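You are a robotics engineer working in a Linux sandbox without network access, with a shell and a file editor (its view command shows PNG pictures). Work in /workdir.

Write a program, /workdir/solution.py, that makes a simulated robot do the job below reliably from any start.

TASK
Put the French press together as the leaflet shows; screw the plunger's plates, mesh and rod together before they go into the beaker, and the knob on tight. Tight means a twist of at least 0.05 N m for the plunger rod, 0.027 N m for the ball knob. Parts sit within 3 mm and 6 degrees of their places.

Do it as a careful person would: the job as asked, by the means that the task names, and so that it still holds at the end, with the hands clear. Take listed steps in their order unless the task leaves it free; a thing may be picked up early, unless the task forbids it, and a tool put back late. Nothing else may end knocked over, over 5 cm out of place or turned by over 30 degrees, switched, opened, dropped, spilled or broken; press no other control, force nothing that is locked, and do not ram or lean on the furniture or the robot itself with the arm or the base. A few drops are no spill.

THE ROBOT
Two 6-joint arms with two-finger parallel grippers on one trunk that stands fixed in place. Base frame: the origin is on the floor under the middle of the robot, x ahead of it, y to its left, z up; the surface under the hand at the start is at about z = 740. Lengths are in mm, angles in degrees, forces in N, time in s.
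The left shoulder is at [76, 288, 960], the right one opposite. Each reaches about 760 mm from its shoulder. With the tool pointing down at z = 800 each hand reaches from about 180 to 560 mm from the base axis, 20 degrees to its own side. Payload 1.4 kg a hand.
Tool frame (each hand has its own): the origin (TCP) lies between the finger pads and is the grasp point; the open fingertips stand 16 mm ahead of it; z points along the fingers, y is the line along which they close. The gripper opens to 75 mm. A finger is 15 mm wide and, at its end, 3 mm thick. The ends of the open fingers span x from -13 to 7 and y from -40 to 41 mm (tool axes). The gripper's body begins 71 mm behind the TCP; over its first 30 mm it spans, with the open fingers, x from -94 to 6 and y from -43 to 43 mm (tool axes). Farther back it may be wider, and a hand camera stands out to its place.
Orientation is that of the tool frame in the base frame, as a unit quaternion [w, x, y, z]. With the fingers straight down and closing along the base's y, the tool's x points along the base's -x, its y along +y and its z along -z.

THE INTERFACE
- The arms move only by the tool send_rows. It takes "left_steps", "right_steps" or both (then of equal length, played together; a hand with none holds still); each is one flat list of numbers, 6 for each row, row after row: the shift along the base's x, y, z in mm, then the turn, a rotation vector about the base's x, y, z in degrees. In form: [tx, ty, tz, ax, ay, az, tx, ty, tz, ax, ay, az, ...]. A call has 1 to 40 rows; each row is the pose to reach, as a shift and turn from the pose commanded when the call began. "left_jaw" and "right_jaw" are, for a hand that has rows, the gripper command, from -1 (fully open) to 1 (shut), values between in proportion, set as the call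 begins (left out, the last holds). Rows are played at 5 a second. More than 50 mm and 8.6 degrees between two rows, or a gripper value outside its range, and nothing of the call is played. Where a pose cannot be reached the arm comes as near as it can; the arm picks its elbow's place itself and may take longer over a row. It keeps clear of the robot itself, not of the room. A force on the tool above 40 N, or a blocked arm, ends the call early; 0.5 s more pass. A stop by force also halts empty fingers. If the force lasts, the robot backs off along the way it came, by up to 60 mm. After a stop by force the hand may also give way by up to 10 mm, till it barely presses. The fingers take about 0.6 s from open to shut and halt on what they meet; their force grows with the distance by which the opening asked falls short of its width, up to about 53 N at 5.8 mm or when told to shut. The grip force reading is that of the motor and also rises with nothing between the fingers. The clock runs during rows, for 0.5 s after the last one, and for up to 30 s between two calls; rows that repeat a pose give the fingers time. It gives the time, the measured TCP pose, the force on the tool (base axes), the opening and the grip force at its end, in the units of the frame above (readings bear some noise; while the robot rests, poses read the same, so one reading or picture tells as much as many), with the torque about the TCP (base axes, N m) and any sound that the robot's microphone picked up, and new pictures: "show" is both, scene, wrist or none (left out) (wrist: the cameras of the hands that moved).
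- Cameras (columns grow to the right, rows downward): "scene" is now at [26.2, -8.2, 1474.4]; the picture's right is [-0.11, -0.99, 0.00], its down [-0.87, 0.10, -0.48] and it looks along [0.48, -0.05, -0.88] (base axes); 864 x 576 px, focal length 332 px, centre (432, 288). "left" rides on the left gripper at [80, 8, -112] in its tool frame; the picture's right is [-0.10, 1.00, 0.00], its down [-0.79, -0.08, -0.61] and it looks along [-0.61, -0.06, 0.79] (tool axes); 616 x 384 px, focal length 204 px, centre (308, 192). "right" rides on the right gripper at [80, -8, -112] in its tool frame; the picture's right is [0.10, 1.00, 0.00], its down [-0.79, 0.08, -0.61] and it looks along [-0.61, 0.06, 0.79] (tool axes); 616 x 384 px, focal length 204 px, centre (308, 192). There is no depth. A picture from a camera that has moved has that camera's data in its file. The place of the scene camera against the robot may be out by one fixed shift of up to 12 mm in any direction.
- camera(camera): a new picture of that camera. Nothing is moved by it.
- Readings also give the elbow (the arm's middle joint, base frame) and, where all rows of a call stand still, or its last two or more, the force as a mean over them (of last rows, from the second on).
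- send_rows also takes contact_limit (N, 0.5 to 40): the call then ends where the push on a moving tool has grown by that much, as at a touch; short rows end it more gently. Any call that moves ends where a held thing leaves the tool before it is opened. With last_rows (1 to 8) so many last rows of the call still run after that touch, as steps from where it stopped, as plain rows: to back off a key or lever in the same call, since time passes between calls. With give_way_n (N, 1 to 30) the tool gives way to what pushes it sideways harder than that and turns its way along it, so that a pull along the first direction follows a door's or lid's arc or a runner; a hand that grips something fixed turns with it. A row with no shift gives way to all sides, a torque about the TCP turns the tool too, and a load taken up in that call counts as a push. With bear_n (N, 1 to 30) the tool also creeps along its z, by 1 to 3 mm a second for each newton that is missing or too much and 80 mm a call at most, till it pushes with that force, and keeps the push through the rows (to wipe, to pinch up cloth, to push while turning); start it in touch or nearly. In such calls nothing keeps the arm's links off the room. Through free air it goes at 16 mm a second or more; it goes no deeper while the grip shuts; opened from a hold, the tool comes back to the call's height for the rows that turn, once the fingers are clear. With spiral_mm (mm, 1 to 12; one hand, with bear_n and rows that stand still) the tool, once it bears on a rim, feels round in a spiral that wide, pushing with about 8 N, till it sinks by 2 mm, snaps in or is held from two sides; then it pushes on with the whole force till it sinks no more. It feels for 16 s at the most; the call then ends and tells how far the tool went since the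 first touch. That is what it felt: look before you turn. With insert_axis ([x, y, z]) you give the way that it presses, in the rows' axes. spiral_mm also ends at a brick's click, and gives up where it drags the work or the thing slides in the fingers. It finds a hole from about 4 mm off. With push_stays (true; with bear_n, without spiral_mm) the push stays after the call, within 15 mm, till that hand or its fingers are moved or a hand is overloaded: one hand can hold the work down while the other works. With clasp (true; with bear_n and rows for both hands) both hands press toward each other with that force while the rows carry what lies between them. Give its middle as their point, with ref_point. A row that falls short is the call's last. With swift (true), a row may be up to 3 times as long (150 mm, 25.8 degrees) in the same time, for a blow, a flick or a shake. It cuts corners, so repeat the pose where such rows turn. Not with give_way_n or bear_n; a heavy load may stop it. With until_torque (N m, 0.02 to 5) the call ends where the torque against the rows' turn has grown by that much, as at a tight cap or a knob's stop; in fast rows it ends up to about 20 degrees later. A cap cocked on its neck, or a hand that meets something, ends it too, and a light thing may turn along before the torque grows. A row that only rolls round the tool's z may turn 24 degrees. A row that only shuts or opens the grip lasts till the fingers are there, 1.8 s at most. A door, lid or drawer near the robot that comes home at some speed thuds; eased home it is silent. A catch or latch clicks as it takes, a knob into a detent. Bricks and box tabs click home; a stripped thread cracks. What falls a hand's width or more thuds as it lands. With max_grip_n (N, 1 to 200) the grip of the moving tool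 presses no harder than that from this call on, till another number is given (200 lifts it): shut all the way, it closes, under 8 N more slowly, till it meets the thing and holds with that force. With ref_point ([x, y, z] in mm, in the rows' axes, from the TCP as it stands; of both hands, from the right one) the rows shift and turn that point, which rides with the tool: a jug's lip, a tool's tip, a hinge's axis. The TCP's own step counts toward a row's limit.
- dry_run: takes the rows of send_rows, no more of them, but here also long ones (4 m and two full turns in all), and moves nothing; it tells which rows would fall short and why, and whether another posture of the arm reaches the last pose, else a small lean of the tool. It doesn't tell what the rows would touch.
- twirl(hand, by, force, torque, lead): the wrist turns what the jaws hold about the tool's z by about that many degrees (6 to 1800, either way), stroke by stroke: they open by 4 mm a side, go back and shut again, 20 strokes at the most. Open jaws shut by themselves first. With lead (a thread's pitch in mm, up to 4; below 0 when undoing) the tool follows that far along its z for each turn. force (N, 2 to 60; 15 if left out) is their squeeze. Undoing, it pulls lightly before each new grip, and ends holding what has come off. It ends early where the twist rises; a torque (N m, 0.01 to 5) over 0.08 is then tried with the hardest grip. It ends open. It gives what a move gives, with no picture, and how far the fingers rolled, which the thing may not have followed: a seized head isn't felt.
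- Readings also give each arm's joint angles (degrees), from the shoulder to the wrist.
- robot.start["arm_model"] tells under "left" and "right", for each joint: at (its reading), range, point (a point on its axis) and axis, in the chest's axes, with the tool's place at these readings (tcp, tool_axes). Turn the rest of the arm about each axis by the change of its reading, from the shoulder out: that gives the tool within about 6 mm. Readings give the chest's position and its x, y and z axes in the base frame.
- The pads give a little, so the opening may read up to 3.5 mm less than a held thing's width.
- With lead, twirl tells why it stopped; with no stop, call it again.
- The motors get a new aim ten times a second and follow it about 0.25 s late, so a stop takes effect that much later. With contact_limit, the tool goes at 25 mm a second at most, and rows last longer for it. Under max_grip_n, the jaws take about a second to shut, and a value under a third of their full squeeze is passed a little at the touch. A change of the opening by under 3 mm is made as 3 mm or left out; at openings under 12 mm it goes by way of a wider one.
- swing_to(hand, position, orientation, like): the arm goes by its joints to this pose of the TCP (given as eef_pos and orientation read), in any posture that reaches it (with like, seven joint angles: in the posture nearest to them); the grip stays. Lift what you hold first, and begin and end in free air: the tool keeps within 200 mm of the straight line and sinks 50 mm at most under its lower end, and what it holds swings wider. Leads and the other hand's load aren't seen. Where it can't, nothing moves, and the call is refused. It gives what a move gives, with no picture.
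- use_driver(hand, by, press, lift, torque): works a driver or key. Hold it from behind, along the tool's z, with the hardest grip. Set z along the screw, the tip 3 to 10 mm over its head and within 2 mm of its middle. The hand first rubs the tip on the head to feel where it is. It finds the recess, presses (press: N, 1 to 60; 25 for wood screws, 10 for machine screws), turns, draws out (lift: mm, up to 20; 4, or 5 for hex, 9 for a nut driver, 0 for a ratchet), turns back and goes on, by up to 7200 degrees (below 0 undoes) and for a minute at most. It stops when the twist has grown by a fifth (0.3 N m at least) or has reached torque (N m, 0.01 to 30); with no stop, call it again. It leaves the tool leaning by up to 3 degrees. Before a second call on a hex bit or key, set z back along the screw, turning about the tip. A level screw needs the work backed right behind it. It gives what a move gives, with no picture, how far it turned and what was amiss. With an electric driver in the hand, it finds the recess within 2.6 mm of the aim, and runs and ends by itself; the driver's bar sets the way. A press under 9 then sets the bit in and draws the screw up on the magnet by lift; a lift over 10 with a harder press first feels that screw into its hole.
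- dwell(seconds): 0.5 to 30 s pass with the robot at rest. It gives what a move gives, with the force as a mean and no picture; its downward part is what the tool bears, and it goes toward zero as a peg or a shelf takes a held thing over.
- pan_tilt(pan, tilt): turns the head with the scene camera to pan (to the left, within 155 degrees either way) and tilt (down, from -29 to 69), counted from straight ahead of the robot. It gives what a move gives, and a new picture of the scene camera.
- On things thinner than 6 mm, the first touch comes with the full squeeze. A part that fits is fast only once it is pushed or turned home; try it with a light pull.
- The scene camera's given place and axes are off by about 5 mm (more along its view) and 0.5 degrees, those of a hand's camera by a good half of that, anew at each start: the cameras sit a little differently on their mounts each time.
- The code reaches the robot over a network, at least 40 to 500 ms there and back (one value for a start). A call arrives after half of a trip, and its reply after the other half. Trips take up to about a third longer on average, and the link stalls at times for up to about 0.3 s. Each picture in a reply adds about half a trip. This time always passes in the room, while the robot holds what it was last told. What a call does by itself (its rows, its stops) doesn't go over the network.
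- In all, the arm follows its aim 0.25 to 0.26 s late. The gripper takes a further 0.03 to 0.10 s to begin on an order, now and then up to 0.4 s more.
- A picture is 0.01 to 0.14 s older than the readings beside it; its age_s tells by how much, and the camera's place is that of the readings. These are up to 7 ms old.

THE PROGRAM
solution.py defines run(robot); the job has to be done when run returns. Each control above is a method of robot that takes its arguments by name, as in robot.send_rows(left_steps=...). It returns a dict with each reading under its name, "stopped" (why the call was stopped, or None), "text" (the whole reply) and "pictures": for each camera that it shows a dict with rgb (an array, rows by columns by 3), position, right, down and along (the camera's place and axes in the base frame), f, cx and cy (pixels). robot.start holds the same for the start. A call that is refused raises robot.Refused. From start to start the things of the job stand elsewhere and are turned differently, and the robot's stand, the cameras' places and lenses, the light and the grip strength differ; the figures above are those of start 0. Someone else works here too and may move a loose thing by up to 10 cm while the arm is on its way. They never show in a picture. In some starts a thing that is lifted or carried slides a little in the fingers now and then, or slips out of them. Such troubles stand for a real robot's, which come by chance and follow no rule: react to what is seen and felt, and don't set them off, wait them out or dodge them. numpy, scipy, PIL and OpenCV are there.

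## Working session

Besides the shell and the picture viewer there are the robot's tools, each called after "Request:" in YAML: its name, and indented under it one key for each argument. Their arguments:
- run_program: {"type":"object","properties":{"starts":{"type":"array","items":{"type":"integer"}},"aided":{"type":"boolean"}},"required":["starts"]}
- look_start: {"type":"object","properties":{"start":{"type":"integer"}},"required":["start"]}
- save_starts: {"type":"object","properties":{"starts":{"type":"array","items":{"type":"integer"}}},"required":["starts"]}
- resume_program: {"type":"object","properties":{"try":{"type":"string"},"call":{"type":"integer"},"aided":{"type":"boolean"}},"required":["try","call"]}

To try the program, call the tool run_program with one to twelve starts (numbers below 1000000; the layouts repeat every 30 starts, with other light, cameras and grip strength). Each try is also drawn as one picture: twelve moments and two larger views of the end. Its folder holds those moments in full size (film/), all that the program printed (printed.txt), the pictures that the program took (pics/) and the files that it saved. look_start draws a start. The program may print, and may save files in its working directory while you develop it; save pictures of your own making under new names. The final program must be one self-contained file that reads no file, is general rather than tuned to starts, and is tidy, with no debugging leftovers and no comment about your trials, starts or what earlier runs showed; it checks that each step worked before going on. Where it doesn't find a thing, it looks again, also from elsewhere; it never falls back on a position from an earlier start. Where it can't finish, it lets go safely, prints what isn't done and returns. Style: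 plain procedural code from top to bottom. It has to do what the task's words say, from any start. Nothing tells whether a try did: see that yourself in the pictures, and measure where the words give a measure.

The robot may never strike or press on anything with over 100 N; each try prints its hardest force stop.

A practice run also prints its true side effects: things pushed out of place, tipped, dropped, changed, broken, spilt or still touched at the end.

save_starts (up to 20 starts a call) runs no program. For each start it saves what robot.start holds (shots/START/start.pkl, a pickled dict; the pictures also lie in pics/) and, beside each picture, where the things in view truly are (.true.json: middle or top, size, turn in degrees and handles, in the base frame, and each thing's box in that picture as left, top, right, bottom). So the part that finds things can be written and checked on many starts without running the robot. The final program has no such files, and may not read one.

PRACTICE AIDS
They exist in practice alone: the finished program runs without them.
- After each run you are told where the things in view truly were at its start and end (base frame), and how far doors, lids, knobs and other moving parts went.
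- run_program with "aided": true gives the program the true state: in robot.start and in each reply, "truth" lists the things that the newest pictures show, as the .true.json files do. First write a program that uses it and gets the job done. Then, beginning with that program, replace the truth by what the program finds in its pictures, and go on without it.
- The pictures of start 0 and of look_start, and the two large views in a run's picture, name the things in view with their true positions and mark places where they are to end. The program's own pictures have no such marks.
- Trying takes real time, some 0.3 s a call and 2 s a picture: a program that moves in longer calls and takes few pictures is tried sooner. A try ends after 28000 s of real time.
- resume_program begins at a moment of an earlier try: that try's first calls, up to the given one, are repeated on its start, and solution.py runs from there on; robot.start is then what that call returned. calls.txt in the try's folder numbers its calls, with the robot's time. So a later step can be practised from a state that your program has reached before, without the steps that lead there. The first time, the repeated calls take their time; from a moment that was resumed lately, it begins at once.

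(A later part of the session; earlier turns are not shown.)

```bash
cd /workdir && cat src/10_geometry.py src/20_shapes.py src/30_vision.py
```

```text
import cv2
import numpy as np
from scipy.optimize import least_squares
from scipy.spatial.transform import Rotation

UP = np.array([0.0, 0.0, 1.0])
TABLE = 740.0


class Mishap(Exception):
    """Something went wrong in a step."""


# ---------------------------------------------------------------- poses (4 x 4, mm and degrees)

def rotation(turn):
    return cv2.Rodrigues(np.radians(np.asarray(turn, float)))[0]


def turn_of(matrix):
    return Rotation.from_matrix(matrix[:3, :3]).as_rotvec(degrees=True)


def pose(place=(0, 0, 0), axes=np.eye(3)):
    result = np.eye(4)
    result[:3, :3], result[:3, 3] = axes, place
    return result


def inverse(frame):
    return pose(-frame[:3, :3].T @ frame[:3, 3], frame[:3, :3].T)


def carry(frame, points):
    return np.asarray(points, float) @ frame[:3, :3].T + frame[:3, 3]


def shifted(frame, shift):
    return pose(shift) @ frame


def turned(frame, turn, about):
    axes = rotation(turn)
    return pose(about - axes @ about, axes) @ frame


def unit(vectors):
    return vectors / (np.linalg.norm(vectors, axis=-1, keepdims=True) + 1e-12)


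def length(vector):
    return float(np.linalg.norm(vector))


def heading(vector):
    return float(np.degrees(np.arctan2(vector[1], vector[0])))


def level(angle):
    return np.array([np.cos(np.radians(angle)), np.sin(np.radians(angle)), 0.0])


def wrapped(angle, period=360):
    return (angle + period / 2) % period - period / 2


def tool_axes(yaw, pitch=0.0):
    """Fingers down, then swung forward by pitch toward the heading yaw."""
    return rotation(UP * yaw) @ rotation([0, -pitch, 0]) @ np.diag([-1.0, 1.0, -1.0])


def righting(axis):
    """The turn that makes this axis upright."""
    return unit(np.cross(axis, UP)) * lean(axis)


def lean(axis):
    return float(np.degrees(np.arccos(np.clip(axis[2], -1, 1))))


# ---------------------------------------------------------------- the shapes of the things

def lathe(*sections, smooth=(), faint=(), holes=(0, 0, 0, 0), clear=False):
    """A round thing from its half sections: (radius, height) corners, anticlockwise.

    Smooth corners show only in its outline, faint ones not at all; a clear thing hides nothing.
    holes: their number, their ring's radius, their own radius and their height."""
    solid = np.zeros((700, 200), np.uint8)
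    sections = [np.array(section, float) for section in sections]
    for section in sections:
        cv2.fillPoly(solid, [np.round(section * 4).astype(np.int32)], 1)
    solid = cv2.erode(solid, np.ones((3, 3), np.uint8)) * (not clear)
    corners = np.vstack(sections)
    return dict(sections=sections, solid=solid, smooth=smooth, faint=faint, holes=holes,
                radius=corners[:, 0].max(), height=corners[:, 1].max())


def arc(radius, middle, first, last):
    return [(radius * np.cos(a), middle + radius * np.sin(a)) for a in np.radians(np.linspace(first, last, 9))]


DOME = [(25, 20.6), (20, 23), (15, 25), (10, 26.3)]
BALL = arc(13.65, 12.3, -58, 90)
FRAME = lathe([(0, 0), (37, 0), (34, 10), (34, 28), (33, 28), (30.8, 26.3), (30.8, 10), (0, 10)],
              [(30.8, 79.5), (34, 79.5), (34, 98), (33, 98), (30.8, 96.3)], smooth=[(33, 28), (33, 98)])
BEAKER = lathe([(0, 0), (30, 0), (30, 125), (0, 125)], [(0, 3), (27, 3)], clear=True)
PLATE = lathe([(0, 0), (25, 0), (25, 10), (3, 10), (3, 28), (1.8, 30), (0, 30)],
              smooth=[(3, 10), (3, 28), (1.8, 30)], faint=[(25, 0)], holes=(6, 15.5, 4.05, 10))
MESH = lathe([(3.8, 2), (6, 0), (23, 0), (25.6, 1.2), (23, 2.2)], faint=[(6, 0), (23, 0), (23, 2.2)])
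SPRING = lathe([(3.5, 6), (6, 0), (26, 0), (21.5, 6)], faint=[(6, 0), (26, 0), (21.5, 6)], holes=(10, 14.4, 2.4, 6))
ROD = lathe([(0, 0), (7, 0), (7, 27.5), (3, 32), (3, 153), (1.6, 155), (0, 155)], smooth=[(3, 32), (3, 153), (1.6, 155)])
PLUNGER = dict(ROD, holes=(10, 14.4, 2.4, 0))  # the rod with the spring plate's holes at its foot
COLLAR = lathe([(21, 0), (26, 0), (26, 16.5), (29.75, 16.5), (29.75, 25), (22.5, 25), (21, 23.6)], smooth=[(22.5, 25)])
LID = lathe([(3.4, 27), (3.4, 0), (20, 0), (20, 7), (29.7, 7), (29.7, 16), *DOME], smooth=DOME)
KNOB = lathe([(0, 1), *BALL], smooth=BALL)
TRAY = dict(radius=137.0, height=14.0)
HANDLE = np.array([[38, 0, 90], [60, 0, 90], [73, 0, 79], [73, 0, 33], [60, 0, 22], [38, 0, 22]], float)  # its middle line

# The left hand's open fingers in its tool frame; the right hand is its mirror image.
FINGER_EDGES = np.array([[[-9.3, -37.5, 9.4], [-37.4, -37.5, -30.3]], [[-6.3, 37.5, 16.4], [-36.2, 37.5, -30.7]],
                         [[5.0, -42.2, 10.2], [5.0, -44.8, -3.8]], [[5.0, -45.9, -10.3], [5.0, -55.8, -33.9]],
                         [[5.0, 41.1, 13.1], [5.0, 44.3, -4.1]], [[5.0, 45.8, -11.4], [5.0, 58.6, -42.0]]])
FINGER_CORNERS = np.array([[5, 0, 18], [5, 4, 18], [-6, 0, 17], [-50, 0, -50], [5, 23, -45], [5, 26, -66], [5, 0, -66]], float)
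PALM_CORNERS = np.array([[5, 62, -58], [5, -64, -58], [-8, 62, -110], [-8, -62, -110]], float)


def tray_edges(eye):
    """Points and directions on the outline of a tray, whose rim is rounded, as seen from eye."""
    along, rounding = np.arange(-86.0, 87, 4)[:, None], 4.7
    points, directions = [], []
    for side in (0, 90, 180, 270):
        outward, beyond = level(side), eye @ level(side) - 100
        middle = (100 - rounding) * outward + UP * (rounding if beyond > 0 else TRAY["height"] - rounding)
        points.append(middle + rounding * unit(eye[2] * outward - beyond * UP) + along * level(side + 90))
        directions.append(np.tile(level(side + 90), (len(along), 1)))
    return np.vstack(points), np.vstack(directions)


def circle(radius, spacing):
    """Points on a level circle, and its directions there."""
    angles = np.linspace(0, 2 * np.pi, max(8, int(2 * np.pi * radius / spacing)), endpoint=False)
    spokes = np.c_[np.cos(angles), np.sin(angles), 0 * angles]
    return radius * spokes, np.cross(UP, spokes)


def round_edges(shape, eye, spacing):
    """Points and directions on the creases and the outline of a round thing, as seen from eye."""
    edges = []
    eye_radius, eye_angle = length(eye[:2]), np.arctan2(eye[1], eye[0])
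    for section in shape["sections"]:
        sides = np.roll(section, -1, 0) - section
        for k, (radius, height) in enumerate(section):
            if (radius, height) in shape["faint"]:
                continue
            grazing = [(sides[j, 1] * radius + sides[j, 0] * (eye[2] - height), sides[j, 1]) for j in (k - 1, k)]
            if radius > 0:
                points, directions = circle(radius, spacing)
                before, after = (b * points @ eye / radius > a for a, b in grazing)
                shown = (before != after) | ((radius, height) not in shape["smooth"])
                edges.append((points[shown] + UP * height, directions[shown]))
            (a, b), following = grazing[1], tuple(section[(k + 1) % len(section)])
            if abs(a) < abs(b) * eye_radius and radius + following[0] > 0 and following not in shape["faint"]:
                count = max(1, round(length(sides[k]) / spacing))
                line = section[k] + (np.arange(count)[:, None] + 0.5) / count * sides[k]
                for angle in eye_angle + np.arccos(a / b / eye_radius) * np.array([1, -1]):
                    spread = np.array([[np.cos(angle), np.sin(angle), 0], UP])
                    edges.append((line @ spread, np.tile(unit(sides[k]) @ spread, (count, 1))))
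    count, ring, radius, height = shape["holes"]
    for k in range(count):
        points, directions = circle(radius, spacing)
        edges.append((points + ring * level(360 * k / count) + UP * height, directions))
    return [np.vstack(column) for column in zip(*edges)]


def hides(shape, frame, points, eye):
    """Which points this round thing hides from eye."""
    back = inverse(frame)
    points, eye = carry(back, points), carry(back, eye)
    rays = points[:, None] + unit(eye - points)[:, None] * np.arange(1.0, 200, 1.5)[:, None]
    radius, height = np.hypot(rays[..., 0], rays[..., 1]) * 4, rays[..., 2] * 4
    rows, columns = shape["solid"].shape
    cells = shape["solid"][np.clip(height + 0.5, 0, rows - 1).astype(int), np.clip(radius + 0.5, 0, columns - 1).astype(int)]
    return (cells * (height > 0)).any(1)


def edges_of(shape, frame, view, others=()):
    """The edges of a thing that nothing else of the job hides, in its own axes."""
    eye = view["camera"][:3, 3]
    own_eye = carry(inverse(frame), eye)
    if shape is TRAY:
        return tray_edges(own_eye)
    if "points" in shape:
        return shape["points"], shape["directions"]
    points, directions = round_edges(shape, own_eye, 2.5 * length(own_eye - UP * shape["height"] / 2) / view["f"])
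    seen = np.ones(len(points), bool)
    for other, other_frame in [(shape, frame), *others]:
        seen &= ~hides(other, other_frame, carry(frame, points), eye)
    return points[seen], directions[seen]


# ---------------------------------------------------------------- fitting shapes to pictures

TINT = 1.5  # how much more a change of colour counts for an edge than one of brightness


def camera_of(picture):
    return pose(picture["position"], np.array([picture["right"], picture["down"], picture["along"]], float).T)


def view_of(picture, camera):
    """A picture with its camera's pose and a map of the directions of its edges."""
    image = cv2.GaussianBlur(np.asarray(picture["rgb"], np.float32), (0, 0), 0.7)
    tinted = image + TINT * (image - image.mean(2, keepdims=True))
    smooth = cv2.GaussianBlur(tinted, (0, 0), 0.7)
    slope = (cv2.Sobel(smooth, -1, 1, 0) + 1j * cv2.Sobel(smooth, -1, 0, 1)) / 8
    power = (np.abs(slope) ** 2).sum(2)
    grain = float(np.percentile(power, 35)) + 0.1
    field = (slope ** 2).sum(2) / (power + 8 * grain + 1.5)
    return dict(image=image, tinted=tinted, field=field, grain=grain ** 0.5, camera=camera, f=picture["f"],
                centre=np.array([picture["cx"], picture["cy"]]) - 0.5, open=np.ones(image.shape[:2], bool))


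def project(view, points):
    local = carry(inverse(view["camera"]), points)
    return local[..., :2] / np.maximum(local[..., 2:], 1.0) * view["f"] + view["centre"]


def on_level(view, pixels, height):
    """Where the rays through these pixels meet the level at this height."""
    flat = (np.asarray(pixels, float) - view["centre"]) / view["f"]
    rays = np.concatenate([flat, np.ones_like(flat[..., :1])], -1) @ view["camera"][:3, :3].T
    eye = view["camera"][:3, 3]
    return eye + rays * (height - eye[2]) / np.minimum(rays[..., 2:], -1e-3)


def pixel_values(layer, pixels):
    """The layer at these pixels, and zero outside it."""
    x, y = np.moveaxis(np.round(pixels).astype(int), -1, 0)
    inside = (x > 2) & (y > 2) & (x < layer.shape[1] - 3) & (y < layer.shape[0] - 3)
    return layer[y * inside, x * inside] * inside


def colours_at(image, pixels):
    flat = np.asarray(pixels, np.float32).reshape(len(pixels), -1, 2)
    return cv2.remap(image, flat, None, cv2.INTER_CUBIC, borderMode=cv2.BORDER_REPLICATE).reshape(*pixels.shape[:-1], 3)


def in_sight(view, points, pixels):
    """Which points are in the picture and not behind the hand's own fingers."""
    seen = pixel_values(view["open"], pixels)
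    if "fingers" in view:
        across = carry(inverse(view["tool"]), points)[..., 1]
        eye = carry(inverse(view["tool"]), view["camera"][:3, 3])[1]
        for side, mask in view["fingers"].items():
            behind = np.maximum(side * across, side * eye) > view["opening"] / 2 - 1
            seen &= ~(behind & pixel_values(mask, pixels))
    return seen


def edge_lines(view, frame, points, directions):
    """The pixels of a thing's edge points, the normals of the edges there, and which are in sight."""
    placed = carry(frame, points)
    pixels = project(view, placed)
    along = unit(project(view, carry(frame, points + 0.1 * directions)) - pixels)
    return placed, pixels, along[:, ::-1] * [-1, 1], in_sight(view, placed, pixels)


def nearest_edges(view, pixels, normals, window):
    """How far along its normal the picture's edge lies from each pixel, and how plain it is."""
    steps = np.arange(-window - 1, window + 1.01, 0.5)
    along = normals[:, ::-1] * [-1, 1]
    grid = (pixels[:, None, None] + normals[:, None, None] * steps[:, None, None]
            + along[:, None, None] * np.array([-1.0, 0, 1])[:, None])
    profile = colours_at(view["tinted"], grid).mean(2)
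    slope = np.linalg.norm(profile[:, 2:] - profile[:, :-2], axis=2)
    middle, steps = slope[:, 1:-1], steps[2:-2]
    peaks = (middle >= slope[:, :-2]) & (middle > slope[:, 2:])
    merit = peaks * np.sqrt(np.maximum(middle - view["grain"], 0)) * np.exp(-0.5 * (steps / (0.7 * window)) ** 2)
    rows, best = np.arange(len(pixels)), merit.argmax(1)
    before, top, after = slope[rows, best], slope[rows, best + 1], slope[rows, best + 2]
    offsets = steps[best] + np.clip(0.25 * (after - before) / (2 * top - before - after + 1e-6), -0.5, 0.5)
    return offsets, (merit[rows, best] > 0) * top ** 2 / (top ** 2 + (4 * view["grain"] + 1) ** 2)


def fit(view, shape, frame, play, others=(), windows=(3, 2, 1.5, 1.5), expected=None, pivot=(0, 0, 0)):
    """Move a thing's pose till its edges lie on the picture's.

    play tells how far it may differ from the expected pose: three shifts, and three turns about its point pivot.
    Gives the pose, the share of edge points that match, and their number."""
    expected = frame if expected is None else expected
    stiffness = 1 / np.maximum(np.asarray(play, float), 1e-3) ** 2
    for window in windows:
        points, directions = edges_of(shape, frame, view, others)
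        if len(points) < 10:
            return frame, 0.0, 0
        _, pixels, normals, seen = edge_lines(view, frame, points, directions)
        if seen.sum() < 10:
            return frame, 0.0, 0
        points, pixels, normals = points[seen], pixels[seen], normals[seen]
        offsets, plain = nearest_edges(view, pixels, normals, window)
        targets = pixels + normals * offsets[:, None]
        for spread in (window / 2, window / 3, window / 4):
            placed, about = carry(frame, points), carry(frame, pivot)
            pixels = project(view, placed)
            misses = np.sum((targets - pixels) * normals, 1)
            pull = np.stack([np.sum((project(view, placed + 0.01 * e) - pixels) * normals, 1) for e in np.eye(3)], 1) * 100
            slopes = np.c_[pull, np.radians(np.cross(placed - about, pull))]
            weights = plain / (1 + (misses / spread) ** 2) ** 2
            astray = np.r_[about - carry(expected, pivot), turn_of(frame @ inverse(expected))]
            step = np.linalg.solve(slopes.T * weights @ slopes + np.diag(stiffness), slopes.T @ (weights * misses) - stiffness * astray)
            frame = shifted(turned(frame, step[3:], about), step[:3])
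    return frame, float(np.mean(plain * (np.abs(misses) < 0.7))), len(points)


def search(view, shape, frame, reach, others=(), axes=np.eye(3)[:2], count=4):
    """The likeliest poses of a thing among those shifted by up to reach along the two axes, and spun."""
    pixel = length(carry(frame, UP * shape["height"] / 2) - view["camera"][:3, 3]) / view["f"]
    tiles = int(np.ceil(reach / 25))
    half = reach / tiles
    line = np.linspace(-half, half, 2 * int(half / pixel / 1.2 + 1) + 1)
    grid = np.stack(np.meshgrid(line, line), -1).reshape(-1, 2) @ axes
    holes = shape.get("holes", [0])[0]
    spins = np.arange(0, 360 / holes, 6) if holes else [0]
    found = []
    for i, j, spin in np.ndindex(tiles, tiles, len(spins)):
        tile = shifted(frame, (half * (2 * np.array([i, j]) + 1) - reach) @ axes) @ pose(axes=rotation(UP * spins[spin]))
        points, directions = edges_of(shape, tile, view, others)
        stride = len(points) // 120 + 1
        placed, _, normals, _ = edge_lines(view, tile, points[::stride], directions[::stride])
        placed = placed + grid[:, None]
        pixels = project(view, placed)
        seen = in_sight(view, placed, pixels)
        match = (pixel_values(view["field"], pixels) * (normals[:, 0] - 1j * normals[:, 1]) ** 2).real
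        scores = (match * seen).sum(1) / (0.5 * seen.sum(1) + 0.5 * seen.shape[1] + 1)
        for _ in range(count):
            best = scores.argmax()
            found.append((scores[best], shifted(tile, grid[best])))
            scores[np.linalg.norm(grid - grid[best], axis=1) < 2.5 * pixel] = -1
    return [candidate for _, candidate in sorted(found, key=lambda item: -item[0])[:count]]


def locate(view, shape, frame, reach, play, others=(), axes=np.eye(3)[:2]):
    """Search for a thing near a pose and fit it. Gives what fit gives."""
    fits = [fit(view, shape, candidate, play, others) for candidate in search(view, shape, frame, reach, others, axes)]
    most = max(result[2] for result in fits) + 1
    return max(fits, key=lambda result: result[1] * (1 + result[2] / most))
```

```bash
cd /workdir && cat src/40_arm.py src/50_motion.py src/60_survey.py
```

```text
# ---------------------------------------------------------------- the arms: readings and true poses

JOINTS = [0, 1, 3, 4, 5, 6]
SAG = np.array([0, 0.06, 0.05, 0.5, 1.7, 0])  # degrees that a joint bends unread for each N m
SOFTNESS = np.array([0.72, 0.72, 0.72, 1.43, 5.7, 5.7]) + SAG  # and that it stays behind its aim in all


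def new_arm(robot, side):
    """All that is known about one arm."""
    start, model = robot.start, robot.start["arm_model"][side]
    arm = dict(robot=robot, side=side, sign=1 if side == "left" else -1, offsets=np.zeros(6), stand=np.eye(4), mount=np.eye(4), load=None,
               chest=pose(start["chest position"], np.array(start["chest axes"], float).T),
               tool=pose(model["tcp"], Rotation.from_matrix(np.array(model["tool_axes"]).T).as_matrix()),
               points=np.array(model["point"], float)[JOINTS], axes=unit(np.array(model["axis"], float)[JOINTS]),
               at=np.array(model["at"], float)[JOINTS], limits=np.array(model["range"], float)[JOINTS])
    arm["shoulder"] = carry(arm["chest"], arm["points"][0])
    take_reading(arm, start)
    arm["aim"] = arm["joints"]
    arm["given_mount"] = inverse(chain(arm, arm["joints"])[0]) @ camera_of(start["pictures"][side])
    return arm


def chain(arm, joints):
    """The tool's pose at these joint angles, and a point on each joint's axis with its direction."""
    frame, points, axes = arm["chest"], [], []
    for point, axis, angle in zip(arm["points"], arm["axes"], joints - arm["at"]):
        points.append(carry(frame, point))
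        axes.append(frame[:3, :3] @ axis)
        frame = frame @ turned(np.eye(4), axis * angle, point)
    return frame @ arm["tool"], np.array(points), np.array(axes)


def true_chain(arm, joints):
    """The same with the errors of the arm's stand, its joints' offsets and their sag under its weight."""
    tool, points, axes = chain(arm, joints)
    masses = [(1, 1.3, points[1:3].mean(0)), (2, 0.9, points[2:4].mean(0)), (3, 0.45, points[3:5].mean(0)),
              (4, 0.35, points[5]), (5, 0.8, carry(tool, [-35, 0, -95]))]
    torques = sum((np.arange(6) <= last) * np.sum(np.cross(place - points, -0.00981 * mass * UP) * axes, 1)
                  for last, mass, place in masses)
    tool, points, axes = chain(arm, joints + arm["offsets"] + SAG * torques)
    return arm["stand"] @ tool, carry(arm["stand"], points), axes @ arm["stand"][:3, :3].T


def solve(arm, goal, joints, model=true_chain):
    """Joint readings near the given ones that bring the tool to goal, and by how much they miss it."""
    for _ in range(25):
        tool, points, axes = model(arm, joints)
        miss = np.r_[goal[:3, 3] - tool[:3, 3], 5 * turn_of(goal @ inverse(tool))]
        if length(miss) < 0.02:
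            break
        slopes = np.c_[np.radians(np.cross(axes, tool[:3, 3] - points)), 5 * axes].T
        step = np.linalg.solve(slopes.T @ slopes + 0.01 * np.eye(6), slopes.T @ miss)
        joints = np.clip(joints + step * min(1, 25 / np.abs(step).max()), *arm["limits"].T)
    return joints, length(miss)


def take_reading(arm, reply):
    side = arm["side"]
    w, x, y, z = reply[side + "_orientation"]
    read = pose(reply[side + "_eef_pos"], Rotation.from_quat([x, y, z, w]).as_matrix())
    arm["joints"] = solve(arm, read, np.array(reply[side + "_joint angles"], float)[JOINTS], chain)[0]
    arm["opening"] = reply[side + "_opening"]
    arm["force"] = np.array(reply[side + "_contact_force"], float)


def tool_pose(arm):
    return true_chain(arm, arm["joints"])[0]


def place_view(arm, view):
    view["tool"] = true_chain(arm, view["joints"])[0]
    view["camera"] = view["tool"] @ arm["mount"] @ arm["given_mount"]
    return view


def hand_view(arm, picture):
    """A hand camera's picture, with the true pose of the camera and the places of the fingers in it."""
    joints = solve(arm, camera_of(picture) @ inverse(arm["given_mount"]), arm["joints"], chain)[0]
    view = place_view(arm, dict(view_of(picture, None), picture=picture, joints=joints, opening=arm["opening"]))

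    def covered(corners):
        mask = np.zeros(view["open"].shape, np.uint8)
        cv2.fillConvexPoly(mask, cv2.convexHull(project(view, carry(view["tool"], corners)).round().astype(np.int32)), 1)
        return cv2.dilate(mask, np.ones((5, 5), np.uint8)) > 0

    view["open"] = ~covered(PALM_CORNERS)
    view["fingers"] = {side: covered((FINGER_CORNERS + [0, arm["opening"] / 2, 0]) * [1, side, 1]) for side in (-1, 1)}
    return view


def fit_mount(arm, picture):
    """How the camera truly sits on the hand, from the open fingers in its picture; and how well they match."""
    ends = (FINGER_EDGES + np.sign(FINGER_EDGES) * [0, (arm["opening"] - 75) / 2, 0]) * [1, arm["sign"], 1]
    lines = [np.linspace(a, b, int(length(b - a) / 2)) for a, b in ends]
    shape = dict(points=np.vstack(lines), directions=unit(np.vstack([np.gradient(line, axis=0) for line in lines])), height=0)
    view = view_of(picture, arm["given_mount"])
    across, along = view["camera"][:3, :2].T, view["camera"][:3, 2]
    play = [4, 4, 4, 0.2, 0.2, 0.2]
    fits = [locate(view, shape, pose(along * depth), 8, play, axes=across) for depth in (-8, -4, 0, 4, 8)]
    frame, match, _ = fit(view, shape, max(fits, key=lambda result: result[1])[0], play, expected=np.eye(4))
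    return inverse(frame), match



# ---------------------------------------------------------------- moving

def send(arm, path, opening=None, look=False, **options):
    """Send the arm through these joint readings. Gives a view at the end, if asked for."""
    side = arm["side"]
    if opening is not None:
        options[side + "_jaw"] = float(np.clip(1 - opening / 37.5, -1, 1))
    for first in range(0, len(path), 40):
        part, start = path[first:first + 40], chain(arm, arm["aim"])[0]
        goals = [chain(arm, joints)[0] for joints in part]
        rows = [np.r_[goal[:3, 3] - start[:3, 3], turn_of(goal @ inverse(start))] for goal in goals]
        reply = arm["robot"].send_rows(**{side + "_steps": np.round(rows, 3).ravel().tolist()}, **options,
                                       show="wrist" if look and first + 40 >= len(path) else "none")
        take_reading(arm, reply)
        arm["aim"] = arm["joints"] if reply["stopped"] or "out of reach" in reply["text"] else part[-1]
        arm["tight"] = "the torque grew" in (reply["stopped"] or "")
        if reply["stopped"] and not arm["tight"]:
            raise Mishap(f"the {side} arm was stopped: {reply['stopped']}")
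    if look:
        picture = reply.get("pictures", {}).get(side)
        return hand_view(arm, picture) if picture else look_now(arm)


def look_now(arm):
    return hand_view(arm, arm["robot"].camera(camera=arm["side"])["pictures"][arm["side"]])


def aim_pose(arm):
    return true_chain(arm, arm["aim"])[0]


def between(start, goal, step):
    """Poses on the straight way from start to goal, at most step and 7 degrees apart."""
    shift, turn = goal[:3, 3] - start[:3, 3], turn_of(goal @ inverse(start))
    count = int(np.ceil(max(length(shift) / step, length(turn) / 7, 1)))
    return [shifted(turned(start, turn * share, start[:3, 3]), shift * share) for share in np.arange(1, count + 1) / count]


def move(arm, *goals, step=36.0, rest=1, **options):
    """Take the tool along straight lines through these poses, and rest for some rows."""
    path = [arm["aim"]]
    for start, goal in zip([aim_pose(arm), *goals], goals):
        for waypoint in between(start, goal, step):
            joints, miss = solve(arm, waypoint, path[-1])
            if miss > 25:
                raise Mishap(f"the {arm['side']} hand doesn't reach {np.round(waypoint[:3, 3])}")
            pieces = len(between(chain(arm, path[-1])[0], chain(arm, joints)[0], 42))
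            path += list(np.linspace(path[-1], joints, pieces + 1)[1:])
    return send(arm, path[1:] + path[-1:] * rest, **options)


def shift_hand(arm, shift, **options):
    return move(arm, shifted(aim_pose(arm), shift), **options)


def set_fingers(arm, opening, **options):
    return send(arm, [arm["aim"]] * 3, opening=opening, **options)


def pressing(arm, joints, force):
    """The aim at which the soft joints stay at these angles and press the tool straight down with this force."""
    tool, points, axes = true_chain(arm, joints)
    return joints + SOFTNESS * np.sum(np.cross(tool[:3, 3] - points, -0.001 * force * UP) * axes, 1)


def steer(arm, point, target, near):
    """Nudge the tool till this point of it is at target by the readings."""
    for _ in range(4):
        miss = target - carry(tool_pose(arm), point)
        if length(miss * [1, 1, 0.5]) < near:
            return
        shift_hand(arm, miss * (0.9 if length(miss) > 4 else 0.7), step=10)


def lower(arm, point, target, step, push=5.5):
    """Take this point of the tool straight down to target. Tells how far above it something stopped it.

    It stops where the aim has gone push mm farther than the tool; the soft arm then presses with some 0.7 N a mm."""
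    pressed = 0.0
    while True:
        miss = target - carry(tool_pose(arm), point)
        if miss[2] > -0.7 or pressed > push:
            return -miss[2]
        drop = min(step, 0.3 - miss[2]) if pressed < 2 else min(step, 3.0)
        shift_hand(arm, [*np.clip(0.7 * miss[:2], -1.5, 1.5), -drop], step=4)
        pressed = max(0.0, pressed + drop - (target - carry(tool_pose(arm), point) - miss)[2] - 0.2)


# ---------------------------------------------------------------- reaching and keeping clear

def bearing(arm, place):
    """The heading from the shoulder to a place."""
    return heading(np.asarray(place) - arm["shoulder"])


def reaches(arm, goal, spare=8.0):
    """Whether the tool can take this pose, and one a little higher and farther out."""
    toward = bearing(arm, goal[:3, 3])
    joints = np.array([-arm["sign"] * toward, 25, 80, 60, 90, 0])
    joints, miss = solve(arm, shifted(goal, spare * (level(toward) + UP)), joints)
    return miss < 0.1 and np.all(np.abs(joints[:, None] - arm["limits"]) > 2)


def within_reach(arm, goal):
    """This pose of the tool, pitched away from the shoulder as far as it takes to reach it."""
    for pitch in range(0, 57, 3):
        pitched = turned(goal, -pitch * level(bearing(arm, goal[:3, 3]) + 90), goal[:3, 3])
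        if reaches(arm, pitched):
            return pitched
    raise Mishap(f"the {arm['side']} hand doesn't reach {np.round(goal[:3, 3])}")


def facing(arm, place, twist=0.0):
    """The tool's pose at a place, facing away from the shoulder but for a twist."""
    return within_reach(arm, pose(place, tool_axes(bearing(arm, place) + twist)))


def posts_of(part, frame=None):
    """Upright cylinders round a part: rows of x, y, foot, top and radius."""
    frame, shape = part["pose"] if frame is None else frame, part["shape"]
    rings = [((0, 0, 0), shape["radius"])] + [((60, 0, 0), 20)] * (shape is FRAME)
    return np.array([[*carry(frame, foot), frame[2, 3] + shape["height"], radius] for foot, radius in rings])


def hand_posts(arm, tool, opening):
    """The same round the fingers, the gripper's body and the camera."""
    half, side = opening / 2, 8 * arm["sign"]
    balls = np.array([[0, half + 2, 10, 8], [-8, half + 6, -12, 14], [-12, half + 11, -42, 19], [-45, half + 11, -45, 15],
                      [-5, 52, -66, 14], [-45, 52, -66, 14], [-80, 52, -66, 16], [-80, 18, -66, 16], [-5, 18, -66, 14]])
    balls = np.vstack([balls, balls * [1, -1, 1, 1], [[45, side / 2, -107, 14], [88, side, -118, 24]]])
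    centres, radii = carry(tool, balls[:, :3]), balls[:, 3]
    return np.c_[centres[:, :2], centres[:, 2] - radii, centres[:, 2] + radii, radii]


def room(posts, things):
    """The least gap between these cylinders and the things, beside or above them."""
    others = np.vstack([[[0, 0, 0, 0, 0]]] + [posts_of(thing) for thing in things])
    beside = np.linalg.norm(posts[:, None, :2] - others[:, :2], axis=2) - posts[:, None, 4] - others[:, 4]
    return np.maximum(beside, posts[:, None, 2] - others[:, 3]).min()


def travel(arm, goal, things, load=None, **options):
    """Go up, across and down to goal, so that the hand and its load pass over the things."""
    start = aim_pose(arm)
    opening = max(arm["opening"], options.get("opening", 0))
    for height in np.arange(max(start[2, 3], goal[2, 3]), 1150, 10):
        ends = [shifted(end, UP * (height - end[2, 3])) for end in (start, goal)]
        posts = [hand_posts(arm, tool, opening) for tool in [ends[0], *between(*ends, 12)]]
        for part in load["stack"] if load else []:
            posts += [posts_of(part, tool @ load["in_hand"] @ inverse(load["pose"]) @ part["pose"]) for tool in between(*ends, 12)]
        if room(np.vstack(posts), things) > 14:
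            break
    rise = [within_reach(arm, ends[0])] if height > start[2, 3] + 1 else []
    across = [within_reach(arm, ends[1])] if height > goal[2, 3] + 1 else []
    return move(arm, *rise, *across, goal, step=28.0 if load else 36.0, **options)


def park(arm):
    """Bring the empty hand up and out to its own side."""
    now = aim_pose(arm)
    rise = [facing(arm, [now[0, 3], now[1, 3], 975])] if now[2, 3] < 975 else []
    move(arm, *rise, facing(arm, [270, 470 * arm["sign"], 985]), opening=75)

# ---------------------------------------------------------------- the first look round

def table_map(view, height=TABLE + 8):
    """The picture laid out on the table in cells of 2 mm, with the table's own colour as 1."""
    x, y = np.meshgrid(np.arange(120.0, 800, 2), np.arange(-660.0, 560, 2), indexing="ij")
    places = np.stack([x, y, np.full_like(x, height)], -1)
    pixels = project(view, places)
    seen = in_sight(view, places, pixels)
    colours = colours_at(view["image"], pixels)
    brightness = colours.sum(2) * seen
    white = np.median(colours[brightness > np.percentile(brightness[seen], 60)], axis=0)
    return places, colours / white, seen


def find_tray(view, blue):
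    """The pose of the blue or the teal tray in a picture, or None."""
    places, colours, seen = table_map(view)
    red, green, azure = np.moveaxis(colours, -1, 0)
    own = azure if blue else green
    mask = seen & ((own - red) / (own + red + 0.05) > 0.13) & ((azure > 1.1 * green) == blue)
    mask = cv2.morphologyEx(mask.astype(np.uint8), cv2.MORPH_OPEN, np.ones((3, 3), np.uint8))
    count, labels = cv2.connectedComponents(cv2.dilate(mask, np.ones((7, 7), np.uint8)))
    best, best_match = None, 0.55
    for label in range(1, count):
        cells = places[(labels == label) & (mask > 0)][:, :2].astype(np.float32)
        middle, size, angle = cv2.minAreaRect(cells)
        if 140 < min(size) and max(size) < 280:
            play = [30, 30, 30, 8, 8, 8] if "tool" in view else [30, 30, 8, 1, 1, 8]
            frame, match, points = fit(view, TRAY, pose([*middle, TABLE], rotation(UP * angle)), play, windows=(12, 12, 8, 5, 3, 2, 1.5))
            if match > best_match and points > 95:
                best, best_match = frame, match
    return best


def tray_sighting(view, blue, expected):
    """The outline of a tray in a view: points on the tray, their pixels and the edge's normals. None if unseen."""
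    seen = find_tray(view, blue)
    if seen is None:
        return None
    seen = seen @ pose(axes=rotation(UP * 90 * round((heading(expected[:2, 0]) - heading(seen[:2, 0])) / 90)))
    points, directions = edges_of(TRAY, seen, view)
    _, pixels, normals, shown = edge_lines(view, seen, points, directions)
    offsets, plain = nearest_edges(view, pixels, normals, 1.5)
    keep = np.flatnonzero(shown & (plain > 0.5) & (np.abs(offsets) < 0.8))[::3]
    return view, blue, points[keep], (pixels + normals * offsets[:, None])[keep], normals[keep]


def fit_arm(arm, sightings, trays):
    """Set the arm's errors so that the trays lie flat and in one place in all sightings. Gives those places."""
    def apply(values):
        arm["offsets"] = values[:6]
        arm["stand"] = shifted(turned(np.eye(4), [0, values[9], 0], np.array([350, 0, 900])), values[6:9])
        return [pose([x, y, TABLE], rotation(UP * yaw)) for x, y, yaw in values[10:].reshape(2, 3)]

    def misses(values):
        places, result = apply(values), [values[:10] / [1.5, 2, 2, 4, 3, 4, 20, 20, 4, 1], (values[10:] - first) / 15]
        for view, blue, points, pixels, normals in sightings:
            place_view(arm, view)
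            result += [np.arcsinh(np.sum((project(view, carry(places[blue], points)) - pixels) * normals, 1)) / 2,
                       (view["tool"] - chain(arm, view["joints"])[0])[:3, 3] / 12]
        return np.concatenate(result)

    first = np.ravel([[*tray[:2, 3], heading(tray[:2, 0])] for tray in trays])
    return apply(least_squares(misses, np.r_[np.zeros(10), first], method="lm", ftol=1e-4, max_nfev=500).x)


def calibrate(arm, trays):
    """Find the camera's seat and the arm's errors from pictures of the teal and the blue tray.

    Gives the trays' poses as this hand sees them, and the views."""
    own = int(arm["side"] == "left")
    middle = trays[own][:3, 3] + 215 * UP
    stands = [(middle - back * level(bearing(arm, middle) + twist), twist)
              for back, twist in [(130, 0), (105, 35), (105, -35), (-20, 0), (150, 20), (60, -20), (60, 20)]]
    stands.insert(4, (np.array([330, (trays[0][1, 3] + trays[1][1, 3]) / 2, TABLE + 220]), 40 * arm["sign"]))
    sightings, views, best_mount = [], [], 0.0
    for place, twist in stands:
        picture = move(arm, facing(arm, place, twist), rest=2, look=True, opening=75)["picture"]
        mount, match = fit_mount(arm, picture) if best_mount < 0.9 else (None, 0)
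        if match > best_mount:
            arm["mount"], best_mount = mount, match
        views.append(hand_view(arm, picture))
        sightings += filter(None, (tray_sighting(views[-1], blue, trays[blue]) for blue in (0, 1)))
        enough = len(views) >= 5 and sum(sighting[1] == own for sighting in sightings) >= 3 and best_mount > 0.8
        if sightings and (enough or len(views) == 1):
            trays = fit_arm(arm, sightings, trays)
        if enough:
            return trays, [place_view(arm, view) for view in views]
    raise Mishap(f"the {arm['side']} hand's camera doesn't see its tray or its fingers well enough")


def scene_view(robot, pan=0, tilt=55):
    picture = robot.pan_tilt(pan=pan, tilt=tilt)["pictures"]["scene"]
    return view_of(picture, camera_of(picture))
```

```bash
cd /workdir && cat src/65_finding.py src/70_skills.py
```

```text
# ---------------------------------------------------------------- the parts, and where they are

# How freely a part shifts and turns: where it stands, as the fingers shut on it, and once it hangs in them.
STANDING = [20, 20, 1.0, 0.05, 0.05, 5]
GRIPPED = [3, 3, 0.1, 0.3, 0.3, 5]
CARRIED = [0.08, 0.08, 2, 0.7, 0.7, 2]


def new_part(name, shape, floor, plain, grip, depth, width, squeeze, aside=0.0):
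    """A part that starts with its foot floor above the table; in a picture at least the share plain of its edges shows.

    It is gripped at the height grip, aside from its axis and depth beyond the TCP, where it has this width."""
    return dict(name=name, shape=shape, floor=floor, plain=plain, grip=grip, depth=depth, width=width, squeeze=squeeze,
                aside=aside, pose=None, in_hand=None, stack=None)


def spot(part, height):
    return carry(part["pose"], UP * height)


def bodies(parts):
    return [(part["shape"], part["pose"]) for part in parts]


def apart_from(job, *parts):
    """The known parts that are neither these nor joined to them."""
    return [part for part in job["parts"] if part["pose"] is not None and all(part["stack"] is not other["stack"] for other in parts)]


def put_at(part, frame):
    """Note a part's new pose; what is joined to it has gone along."""
    if part["pose"] is not None:
        motion = frame @ inverse(part["pose"])
        for other in part["stack"]:
            other["pose"] = motion @ other["pose"]
    part["pose"] = frame


def covering(part, *others):
    """What may hide some of a part: the things joined to it, and these others with theirs."""
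    return bodies([member for group in (part, *others) for member in group["stack"] if member is not part])


def see_standing(view, part, reach, *others):
    """Renew a standing part's pose from a view. Tells whether it is there."""
    frame, match, _ = locate(view, part["shape"], part["pose"], reach, STANDING, covering(part, *others))
    if match > part["plain"]:
        put_at(part, frame)
    return match > part["plain"]


def see_held(view, part, *others, play=CARRIED):
    """Renew a held part's pose from a view. Tells whether it is there."""
    put_at(part, view["tool"] @ part["in_hand"])
    shape, hidden, pivot = part["shape"], covering(part, *others), UP * part["grip"]
    frame, match, _ = fit(view, shape, part["pose"], play, hidden, (4, 3, 2, 1.5, 1.5), pivot=pivot)
    if match < part["plain"] + 0.1:
        slid = [shifted(part["pose"], UP * rise) for rise in (4, -4, -8, -12, -16)]
        candidates = slid if play is CARRIED else search(view, shape, part["pose"], 6, hidden)
        fits = [fit(view, shape, candidate, play, hidden, pivot=pivot) for candidate in candidates]
        frame, match, _ = max([(frame, match + 0.05, 0), *fits], key=lambda result: result[1])
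    if match > part["plain"]:
        put_at(part, frame)
        part["in_hand"] = inverse(view["tool"]) @ frame
    return match > part["plain"]


def face_handle(part, views):
    """Turn the frame's pose so that its x points along the handle, whose outline the views show."""
    line = np.vstack([np.linspace(a, b, int(length(b - a) / 4), endpoint=False) for a, b in zip(HANDLE, HANDLE[1:])])
    directions = unit(np.gradient(line, axis=0))
    frames = [pose(part["pose"][:3, 3], rotation(UP * angle)) for angle in range(0, 360, 4)]
    scores = np.zeros(len(frames))
    for view in views:
        for k, frame in enumerate(frames):
            eye = view["camera"][:3, 3]
            across = 5.5 * unit(np.cross(directions, carry(inverse(frame), eye) - line))
            placed, pixels, normals, seen = edge_lines(view, frame, np.vstack([line + across, line - across]), np.vstack([directions] * 2))
            match = (pixel_values(view["field"], pixels) * (normals[:, 0] - 1j * normals[:, 1]) ** 2).real
            scores[k] += np.sum((match - 0.3) * (seen & ~hides(FRAME, frame, placed, eye)))
    part["pose"] = frames[scores.argmax()]


def find(job, part, views, centre, reach):
    """Search several views for a part that stands within reach of centre. Tells whether it was found."""
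    shape, others = part["shape"], apart_from(job, part)
    floor = TABLE + part["floor"] if part["pose"] is None else part["pose"][2, 3]
    tried, best, best_score = [], None, part["plain"]
    for view in views:
        candidates = search(view, shape, pose([*centre[:2], floor]), reach, count=16)
        for candidate in [free for free in candidates if all(length((free - other["pose"])[:2, 3]) > 25 for other in others)][:4]:
            if any(length((candidate - old)[:2, 3]) < 5 for old in tried):
                continue
            tried.append(candidate)
            frames, matches, counts = zip(*[locate(other, shape, candidate, 4, STANDING, bodies(others)) for other in views])
            weights = np.array(counts) / (max(counts) + 1)
            weights = np.minimum(2 * weights, 1) * (np.array(counts) > 12)
            score = weights @ matches / max(weights.sum(), 2)
            if score > best_score:
                best, best_score = frames[np.argmax(weights * matches)], score
    if best is not None:
        put_at(part, best)
        if shape is FRAME:
            face_handle(part, views)
    return best is not None


def look_for(job, arm, part, centre, reach, load=None):
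    """Look round a place from above, and from more and more sides, till the part is found."""
    views = []
    for back, left, twist in [(90, 0, 25), (90, 0, -25), (150, 0, 0), (20, 0, 0), (70, 110, 0), (70, -110, 0)]:
        toward = bearing(arm, centre)
        place = np.r_[centre[:2], TABLE + 235] - back * level(toward) + left * level(toward + 90)
        radius = length((place - arm["shoulder"])[:2])
        place += (np.clip(radius, 200, 500) - radius) * level(bearing(arm, place))
        views.append(travel(arm, facing(arm, place, twist), apart_from(job, *filter(None, [load])), load, rest=2, look=True))
        if len(views) >= 2 and find(job, part, views, centre, reach * (1 if len(views) < 5 else 1.7)):
            return
    raise Mishap(f"the {part['name']} is not to be seen")


# ---------------------------------------------------------------- taking, aiming and setting down

def planned_hold(part, pitch, side=1):
    """The pose that a part will have in a hand that takes it with this pitch."""
    axes = tool_axes(0, pitch)
    return inverse(pose([0, side * part["aside"], part["grip"]] - axes @ [-7 if part["aside"] else -2, 0, part["depth"]], axes))


def holding(in_hand, yaw, place):
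    """The pose of a tool that faces yaw and holds its load upright, with the foot at place."""
    up = in_hand[:3, 2]
    forward = unit(np.cross([0, 1, 0], up))
    axes = rotation(UP * yaw) @ np.array([forward, np.cross(up, forward), up])
    return pose(place - axes @ in_hand[:3, 3], axes)


def best_stance(arm, holds, place, rise, opening, things):
    """Of these holds, the first that reaches from place up by rise, and a yaw at which the hand has room."""
    options = []
    for twist in (0, 15, -15, 30, -30, 45, -45, 60, -60, 80, -80):
        yaw = bearing(arm, place) + twist
        for hold in holds:
            tool = holding(hold, yaw, place)
            if reaches(arm, shifted(tool, UP * rise)) and reaches(arm, tool):
                gap = room(hand_posts(arm, tool, opening), things)
                if gap > 14:
                    return hold, yaw
                options.append((gap - abs(twist) / 30, hold, yaw))
                break
    if not options or max(option[0] for option in options) < -4:
        raise Mishap(f"the {arm['side']} hand can't get at {np.round(place)}")
    return max(options, key=lambda option: option[0])[1:]


def holds_for(arm, part, highest, side=1):
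    """The ways to hold a part, by rising pitch, in which the hand can bring its foot to the place highest."""
    holds = [planned_hold(part, pitch, side) for pitch in range(0, 52, 3)]
    while holds and not reaches(arm, holding(holds[0], bearing(arm, highest), highest)):
        holds.pop(0)
    return holds


def come_down_on(job, arm, part, holds, opening):
    """Bring the open fingers round a part, looking on the way. Tells whether it was where it had been seen."""
    hold, yaw = best_stance(arm, holds, spot(part, 0), 60, opening, apart_from(job, part))
    above = holding(hold, yaw, spot(part, 60))
    if not see_standing(travel(arm, above, apart_from(job), opening=opening, rest=2, look=True), part, 16):
        return False
    if not see_standing(move(arm, holding(hold, yaw, spot(part, 34 if part["grip"] > 50 else 18)), rest=2, look=True), part, 4):
        return False
    goal = holding(hold, yaw, spot(part, 0))
    shift_hand(arm, goal[:3, 3] - tool_pose(arm)[:3, 3], step=8)
    steer(arm, np.zeros(3), goal[:3, 3], 1.0)
    return see_standing(look_now(arm), part, 3)


def take(job, arm, part, highest, side=1):
    """Grip a part so that its foot can be brought to the place highest, and see how it lies in the hand."""
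    opening = min(75, part["width"] + 32)
    for _ in range(4):
        if come_down_on(job, arm, part, holds_for(arm, part, highest, side), opening):
            part["in_hand"] = inverse(tool_pose(arm)) @ part["pose"]
            view = set_fingers(arm, 0, max_grip_n=part["squeeze"], look=True)
            if -4.5 < arm["opening"] - part["width"] < 3 and see_held(view, part, play=GRIPPED):
                return
            set_fingers(arm, opening)
        shift_hand(arm, UP * 25, step=10)
        look_for(job, arm, part, spot(part, 0), 115)
    raise Mishap(f"the {part['name']} can't be gripped")


def lift(arm, load, height):
    shift_hand(arm, UP * 14, step=4)
    if not see_held(shift_hand(arm, UP * (height - 6), step=10, look=True), load):
        raise Mishap(f"the {load['name']} didn't come along")


def align(arm, load, tip, guide, target):
    """Bring the point at height tip of the load to target, given from the foot of the standing part guide."""
    for _ in range(5):
        view = look_now(arm)
        if not see_held(view, load, guide):
            raise Mishap(f"the {load['name']} isn't seen in the hand")
        see_standing(view, guide, 3, load)
        goal = spot(guide, 0) + target
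        if lean(load["pose"][:3, 2]) > 1.2:
            move(arm, turned(aim_pose(arm), righting(load["pose"][:3, 2]), spot(load, tip)))
        elif length((goal - spot(load, tip)) * [1, 1, 0.4]) < 0.9:
            return
        steer(arm, carry(load["in_hand"], UP * tip), goal, 0.7)


def bring(job, arm, load, tip, guide, mouth, seat):
    """Carry the load to above the part guide, turned so that the hand has room down to where it will sit."""
    for _ in range(3):
        yaw = best_stance(arm, [load["in_hand"]], spot(guide, seat), mouth - tip - seat + 10, 75, apart_from(job, load, guide))[1]
        ahead = within_reach(arm, holding(load["in_hand"], yaw, spot(guide, mouth - tip + 25) + 30 * level(yaw)))
        view = travel(arm, ahead, apart_from(job, load), load, rest=2, look=True)
        see_held(view, load)
        if see_standing(view, guide, 16, load):
            move(arm, holding(load["in_hand"], yaw, spot(guide, mouth - tip + 10)), step=10)
            return yaw
        look_for(job, arm, guide, spot(guide, 0), 115, load)
    raise Mishap(f"the {guide['name']} isn't where it was seen")


def thread_on(arm, load, tip, guide, mouth, depth, yaw, push=5.5):
    """Lower the load's point at height tip through the mouth of guide to this depth; where it catches, try beside."""
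    for ahead, left in [(0, 0), (0, 0), (1.4, 0), (-1.4, 0), (0, 1.4), (0, -1.4), (2.6, 0), (-2.6, 0), (1.5, 1.8), (-1.5, 1.8),
                        (1.5, -1.8), (-1.5, -1.8)]:
        beside = ahead * level(yaw) + left * level(yaw + 90)
        align(arm, load, tip, guide, beside + UP * (mouth + 4))
        early = lower(arm, carry(load["in_hand"], UP * tip), spot(guide, mouth - depth) + beside, 2.5, push) - depth
        if early < -min(depth - 1.5, 5):
            return
        if abs(early) > 1:
            sight = carry(load["in_hand"], UP * tip) - (arm["mount"] @ arm["given_mount"])[:3, 3]
            load["in_hand"] = shifted(load["in_hand"], sight * np.clip(early, -4, 4) / abs(sight @ load["in_hand"][:3, 2]))
        steer(arm, carry(load["in_hand"], UP * tip), spot(guide, mouth + 6), 2)
    raise Mishap(f"the {load['name']} doesn't go onto the {guide['name']}")


def let_go(arm, load, rise):
    """Take the push off, open the fingers and rise. Gives a view from there."""
    lag = (aim_pose(arm) - tool_pose(arm))[2, 3]
    shift_hand(arm, UP * max(0.0, -lag - 2))
    set_fingers(arm, min(75, load["width"] + 16))
    return shift_hand(arm, UP * rise, step=10, rest=2, look=True)


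def join(load, guide, seat):
    """Note that the load now sits on guide, with its foot seat above that part's foot."""
    put_at(load, pose(spot(guide, seat), rotation(UP * heading(load["pose"][:2, 0]))))
    stack = guide["stack"] + load["stack"]
    for part in stack:
        part["stack"] = stack


# ---------------------------------------------------------------- screwing

def wrist_sweep(arm, part):
    """A hold on a standing part, and the yaws between which the hand can turn it."""
    for half in (100, 90, 80, 65, 50):
        yaws = bearing(arm, spot(part, 0)) + np.linspace(half, -half, 9)
        for pitch in range(0, 22, 3):
            hold = planned_hold(part, pitch)
            if all(reaches(arm, holding(hold, yaw, spot(part, 0)), 4) for yaw in yaws[[4, 0, 8, 2, 6]]):
                return hold, yaws
    raise Mishap(f"the {arm['side']} hand can't turn the {part['name']} there")


def grip_in_place(arm, part, guide, hold, view, width, squeeze):
    """Centre the open fingers on a part that stands on guide, by this view, and shut them."""
    if not see_standing(view, guide, 8):
        raise Mishap(f"the {guide['name']} isn't seen under the hand")
    steer(arm, hold[:3, 3], spot(part, 0), 1.0)
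    set_fingers(arm, 0, max_grip_n=squeeze)
    if not -4.5 < arm["opening"] - width < 3:
        raise Mishap(f"the fingers missed the {part['name']}")


def wind_to(arm, part, hold, yaw, **options):
    """Turn the open fingers round a part till the hand faces yaw."""
    now = heading(np.cross(aim_pose(arm)[:3, 1], UP))
    return move(arm, *[holding(hold, angle, spot(part, 0)) for angle in np.linspace(now, yaw, int(abs(yaw - now) / 25) + 2)[1:]], **options)


def stroke(arm, part, guide, hold, yaws, squeeze):
    """With the open fingers round a part: wind back, see how high it stands, grip, turn clockwise and open."""
    view = wind_to(arm, part, hold, yaws[0], rest=2, look=True)
    grip_in_place(arm, part, guide, hold, view, part["width"], squeeze)
    frame, match, _ = fit(view, part["shape"], part["pose"], [0.3, 0.3, 3, 0.05, 0.05, 5], covering(part))
    sunk = carry(tool_pose(arm), hold[:3, 3])[2] - spot(part, 0)[2]
    move(arm, *[holding(hold, yaw, spot(part, sunk - 3)) for yaw in yaws])
    send(arm, [arm["aim"]] * 2, opening=part["width"] + 30)
    if match > part["plain"]:
        part["pose"][2, 3] = frame[2, 3]


def tighten(arm, part, guide, hold, yaw, width, force, torque):
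    """Turn a part a short way while pressing it down, so that friction holds what it is screwed to.

    Tells whether the twist reached torque."""
    grip_in_place(arm, part, guide, hold, wind_to(arm, part, hold, yaw, rest=2, look=True), width, 200)
    path = [arm["aim"]]
    for angle in range(2, 37, 2):
        path.append(solve(arm, turned(aim_pose(arm), -UP * angle, tool_pose(arm)[:3, 3]), path[-1])[0])
    send(arm, [pressing(arm, path[0], force * min(k / 7, 1)) for k in range(1, 10)])
    send(arm, [pressing(arm, joints, force) for joints in path], until_torque=torque)
    tight = arm["tight"]
    if not tight:
        send(arm, [pressing(arm, path[-1], force * k / 5) for k in range(4, -1, -1)])
    set_fingers(arm, width + 30)
    return tight
```

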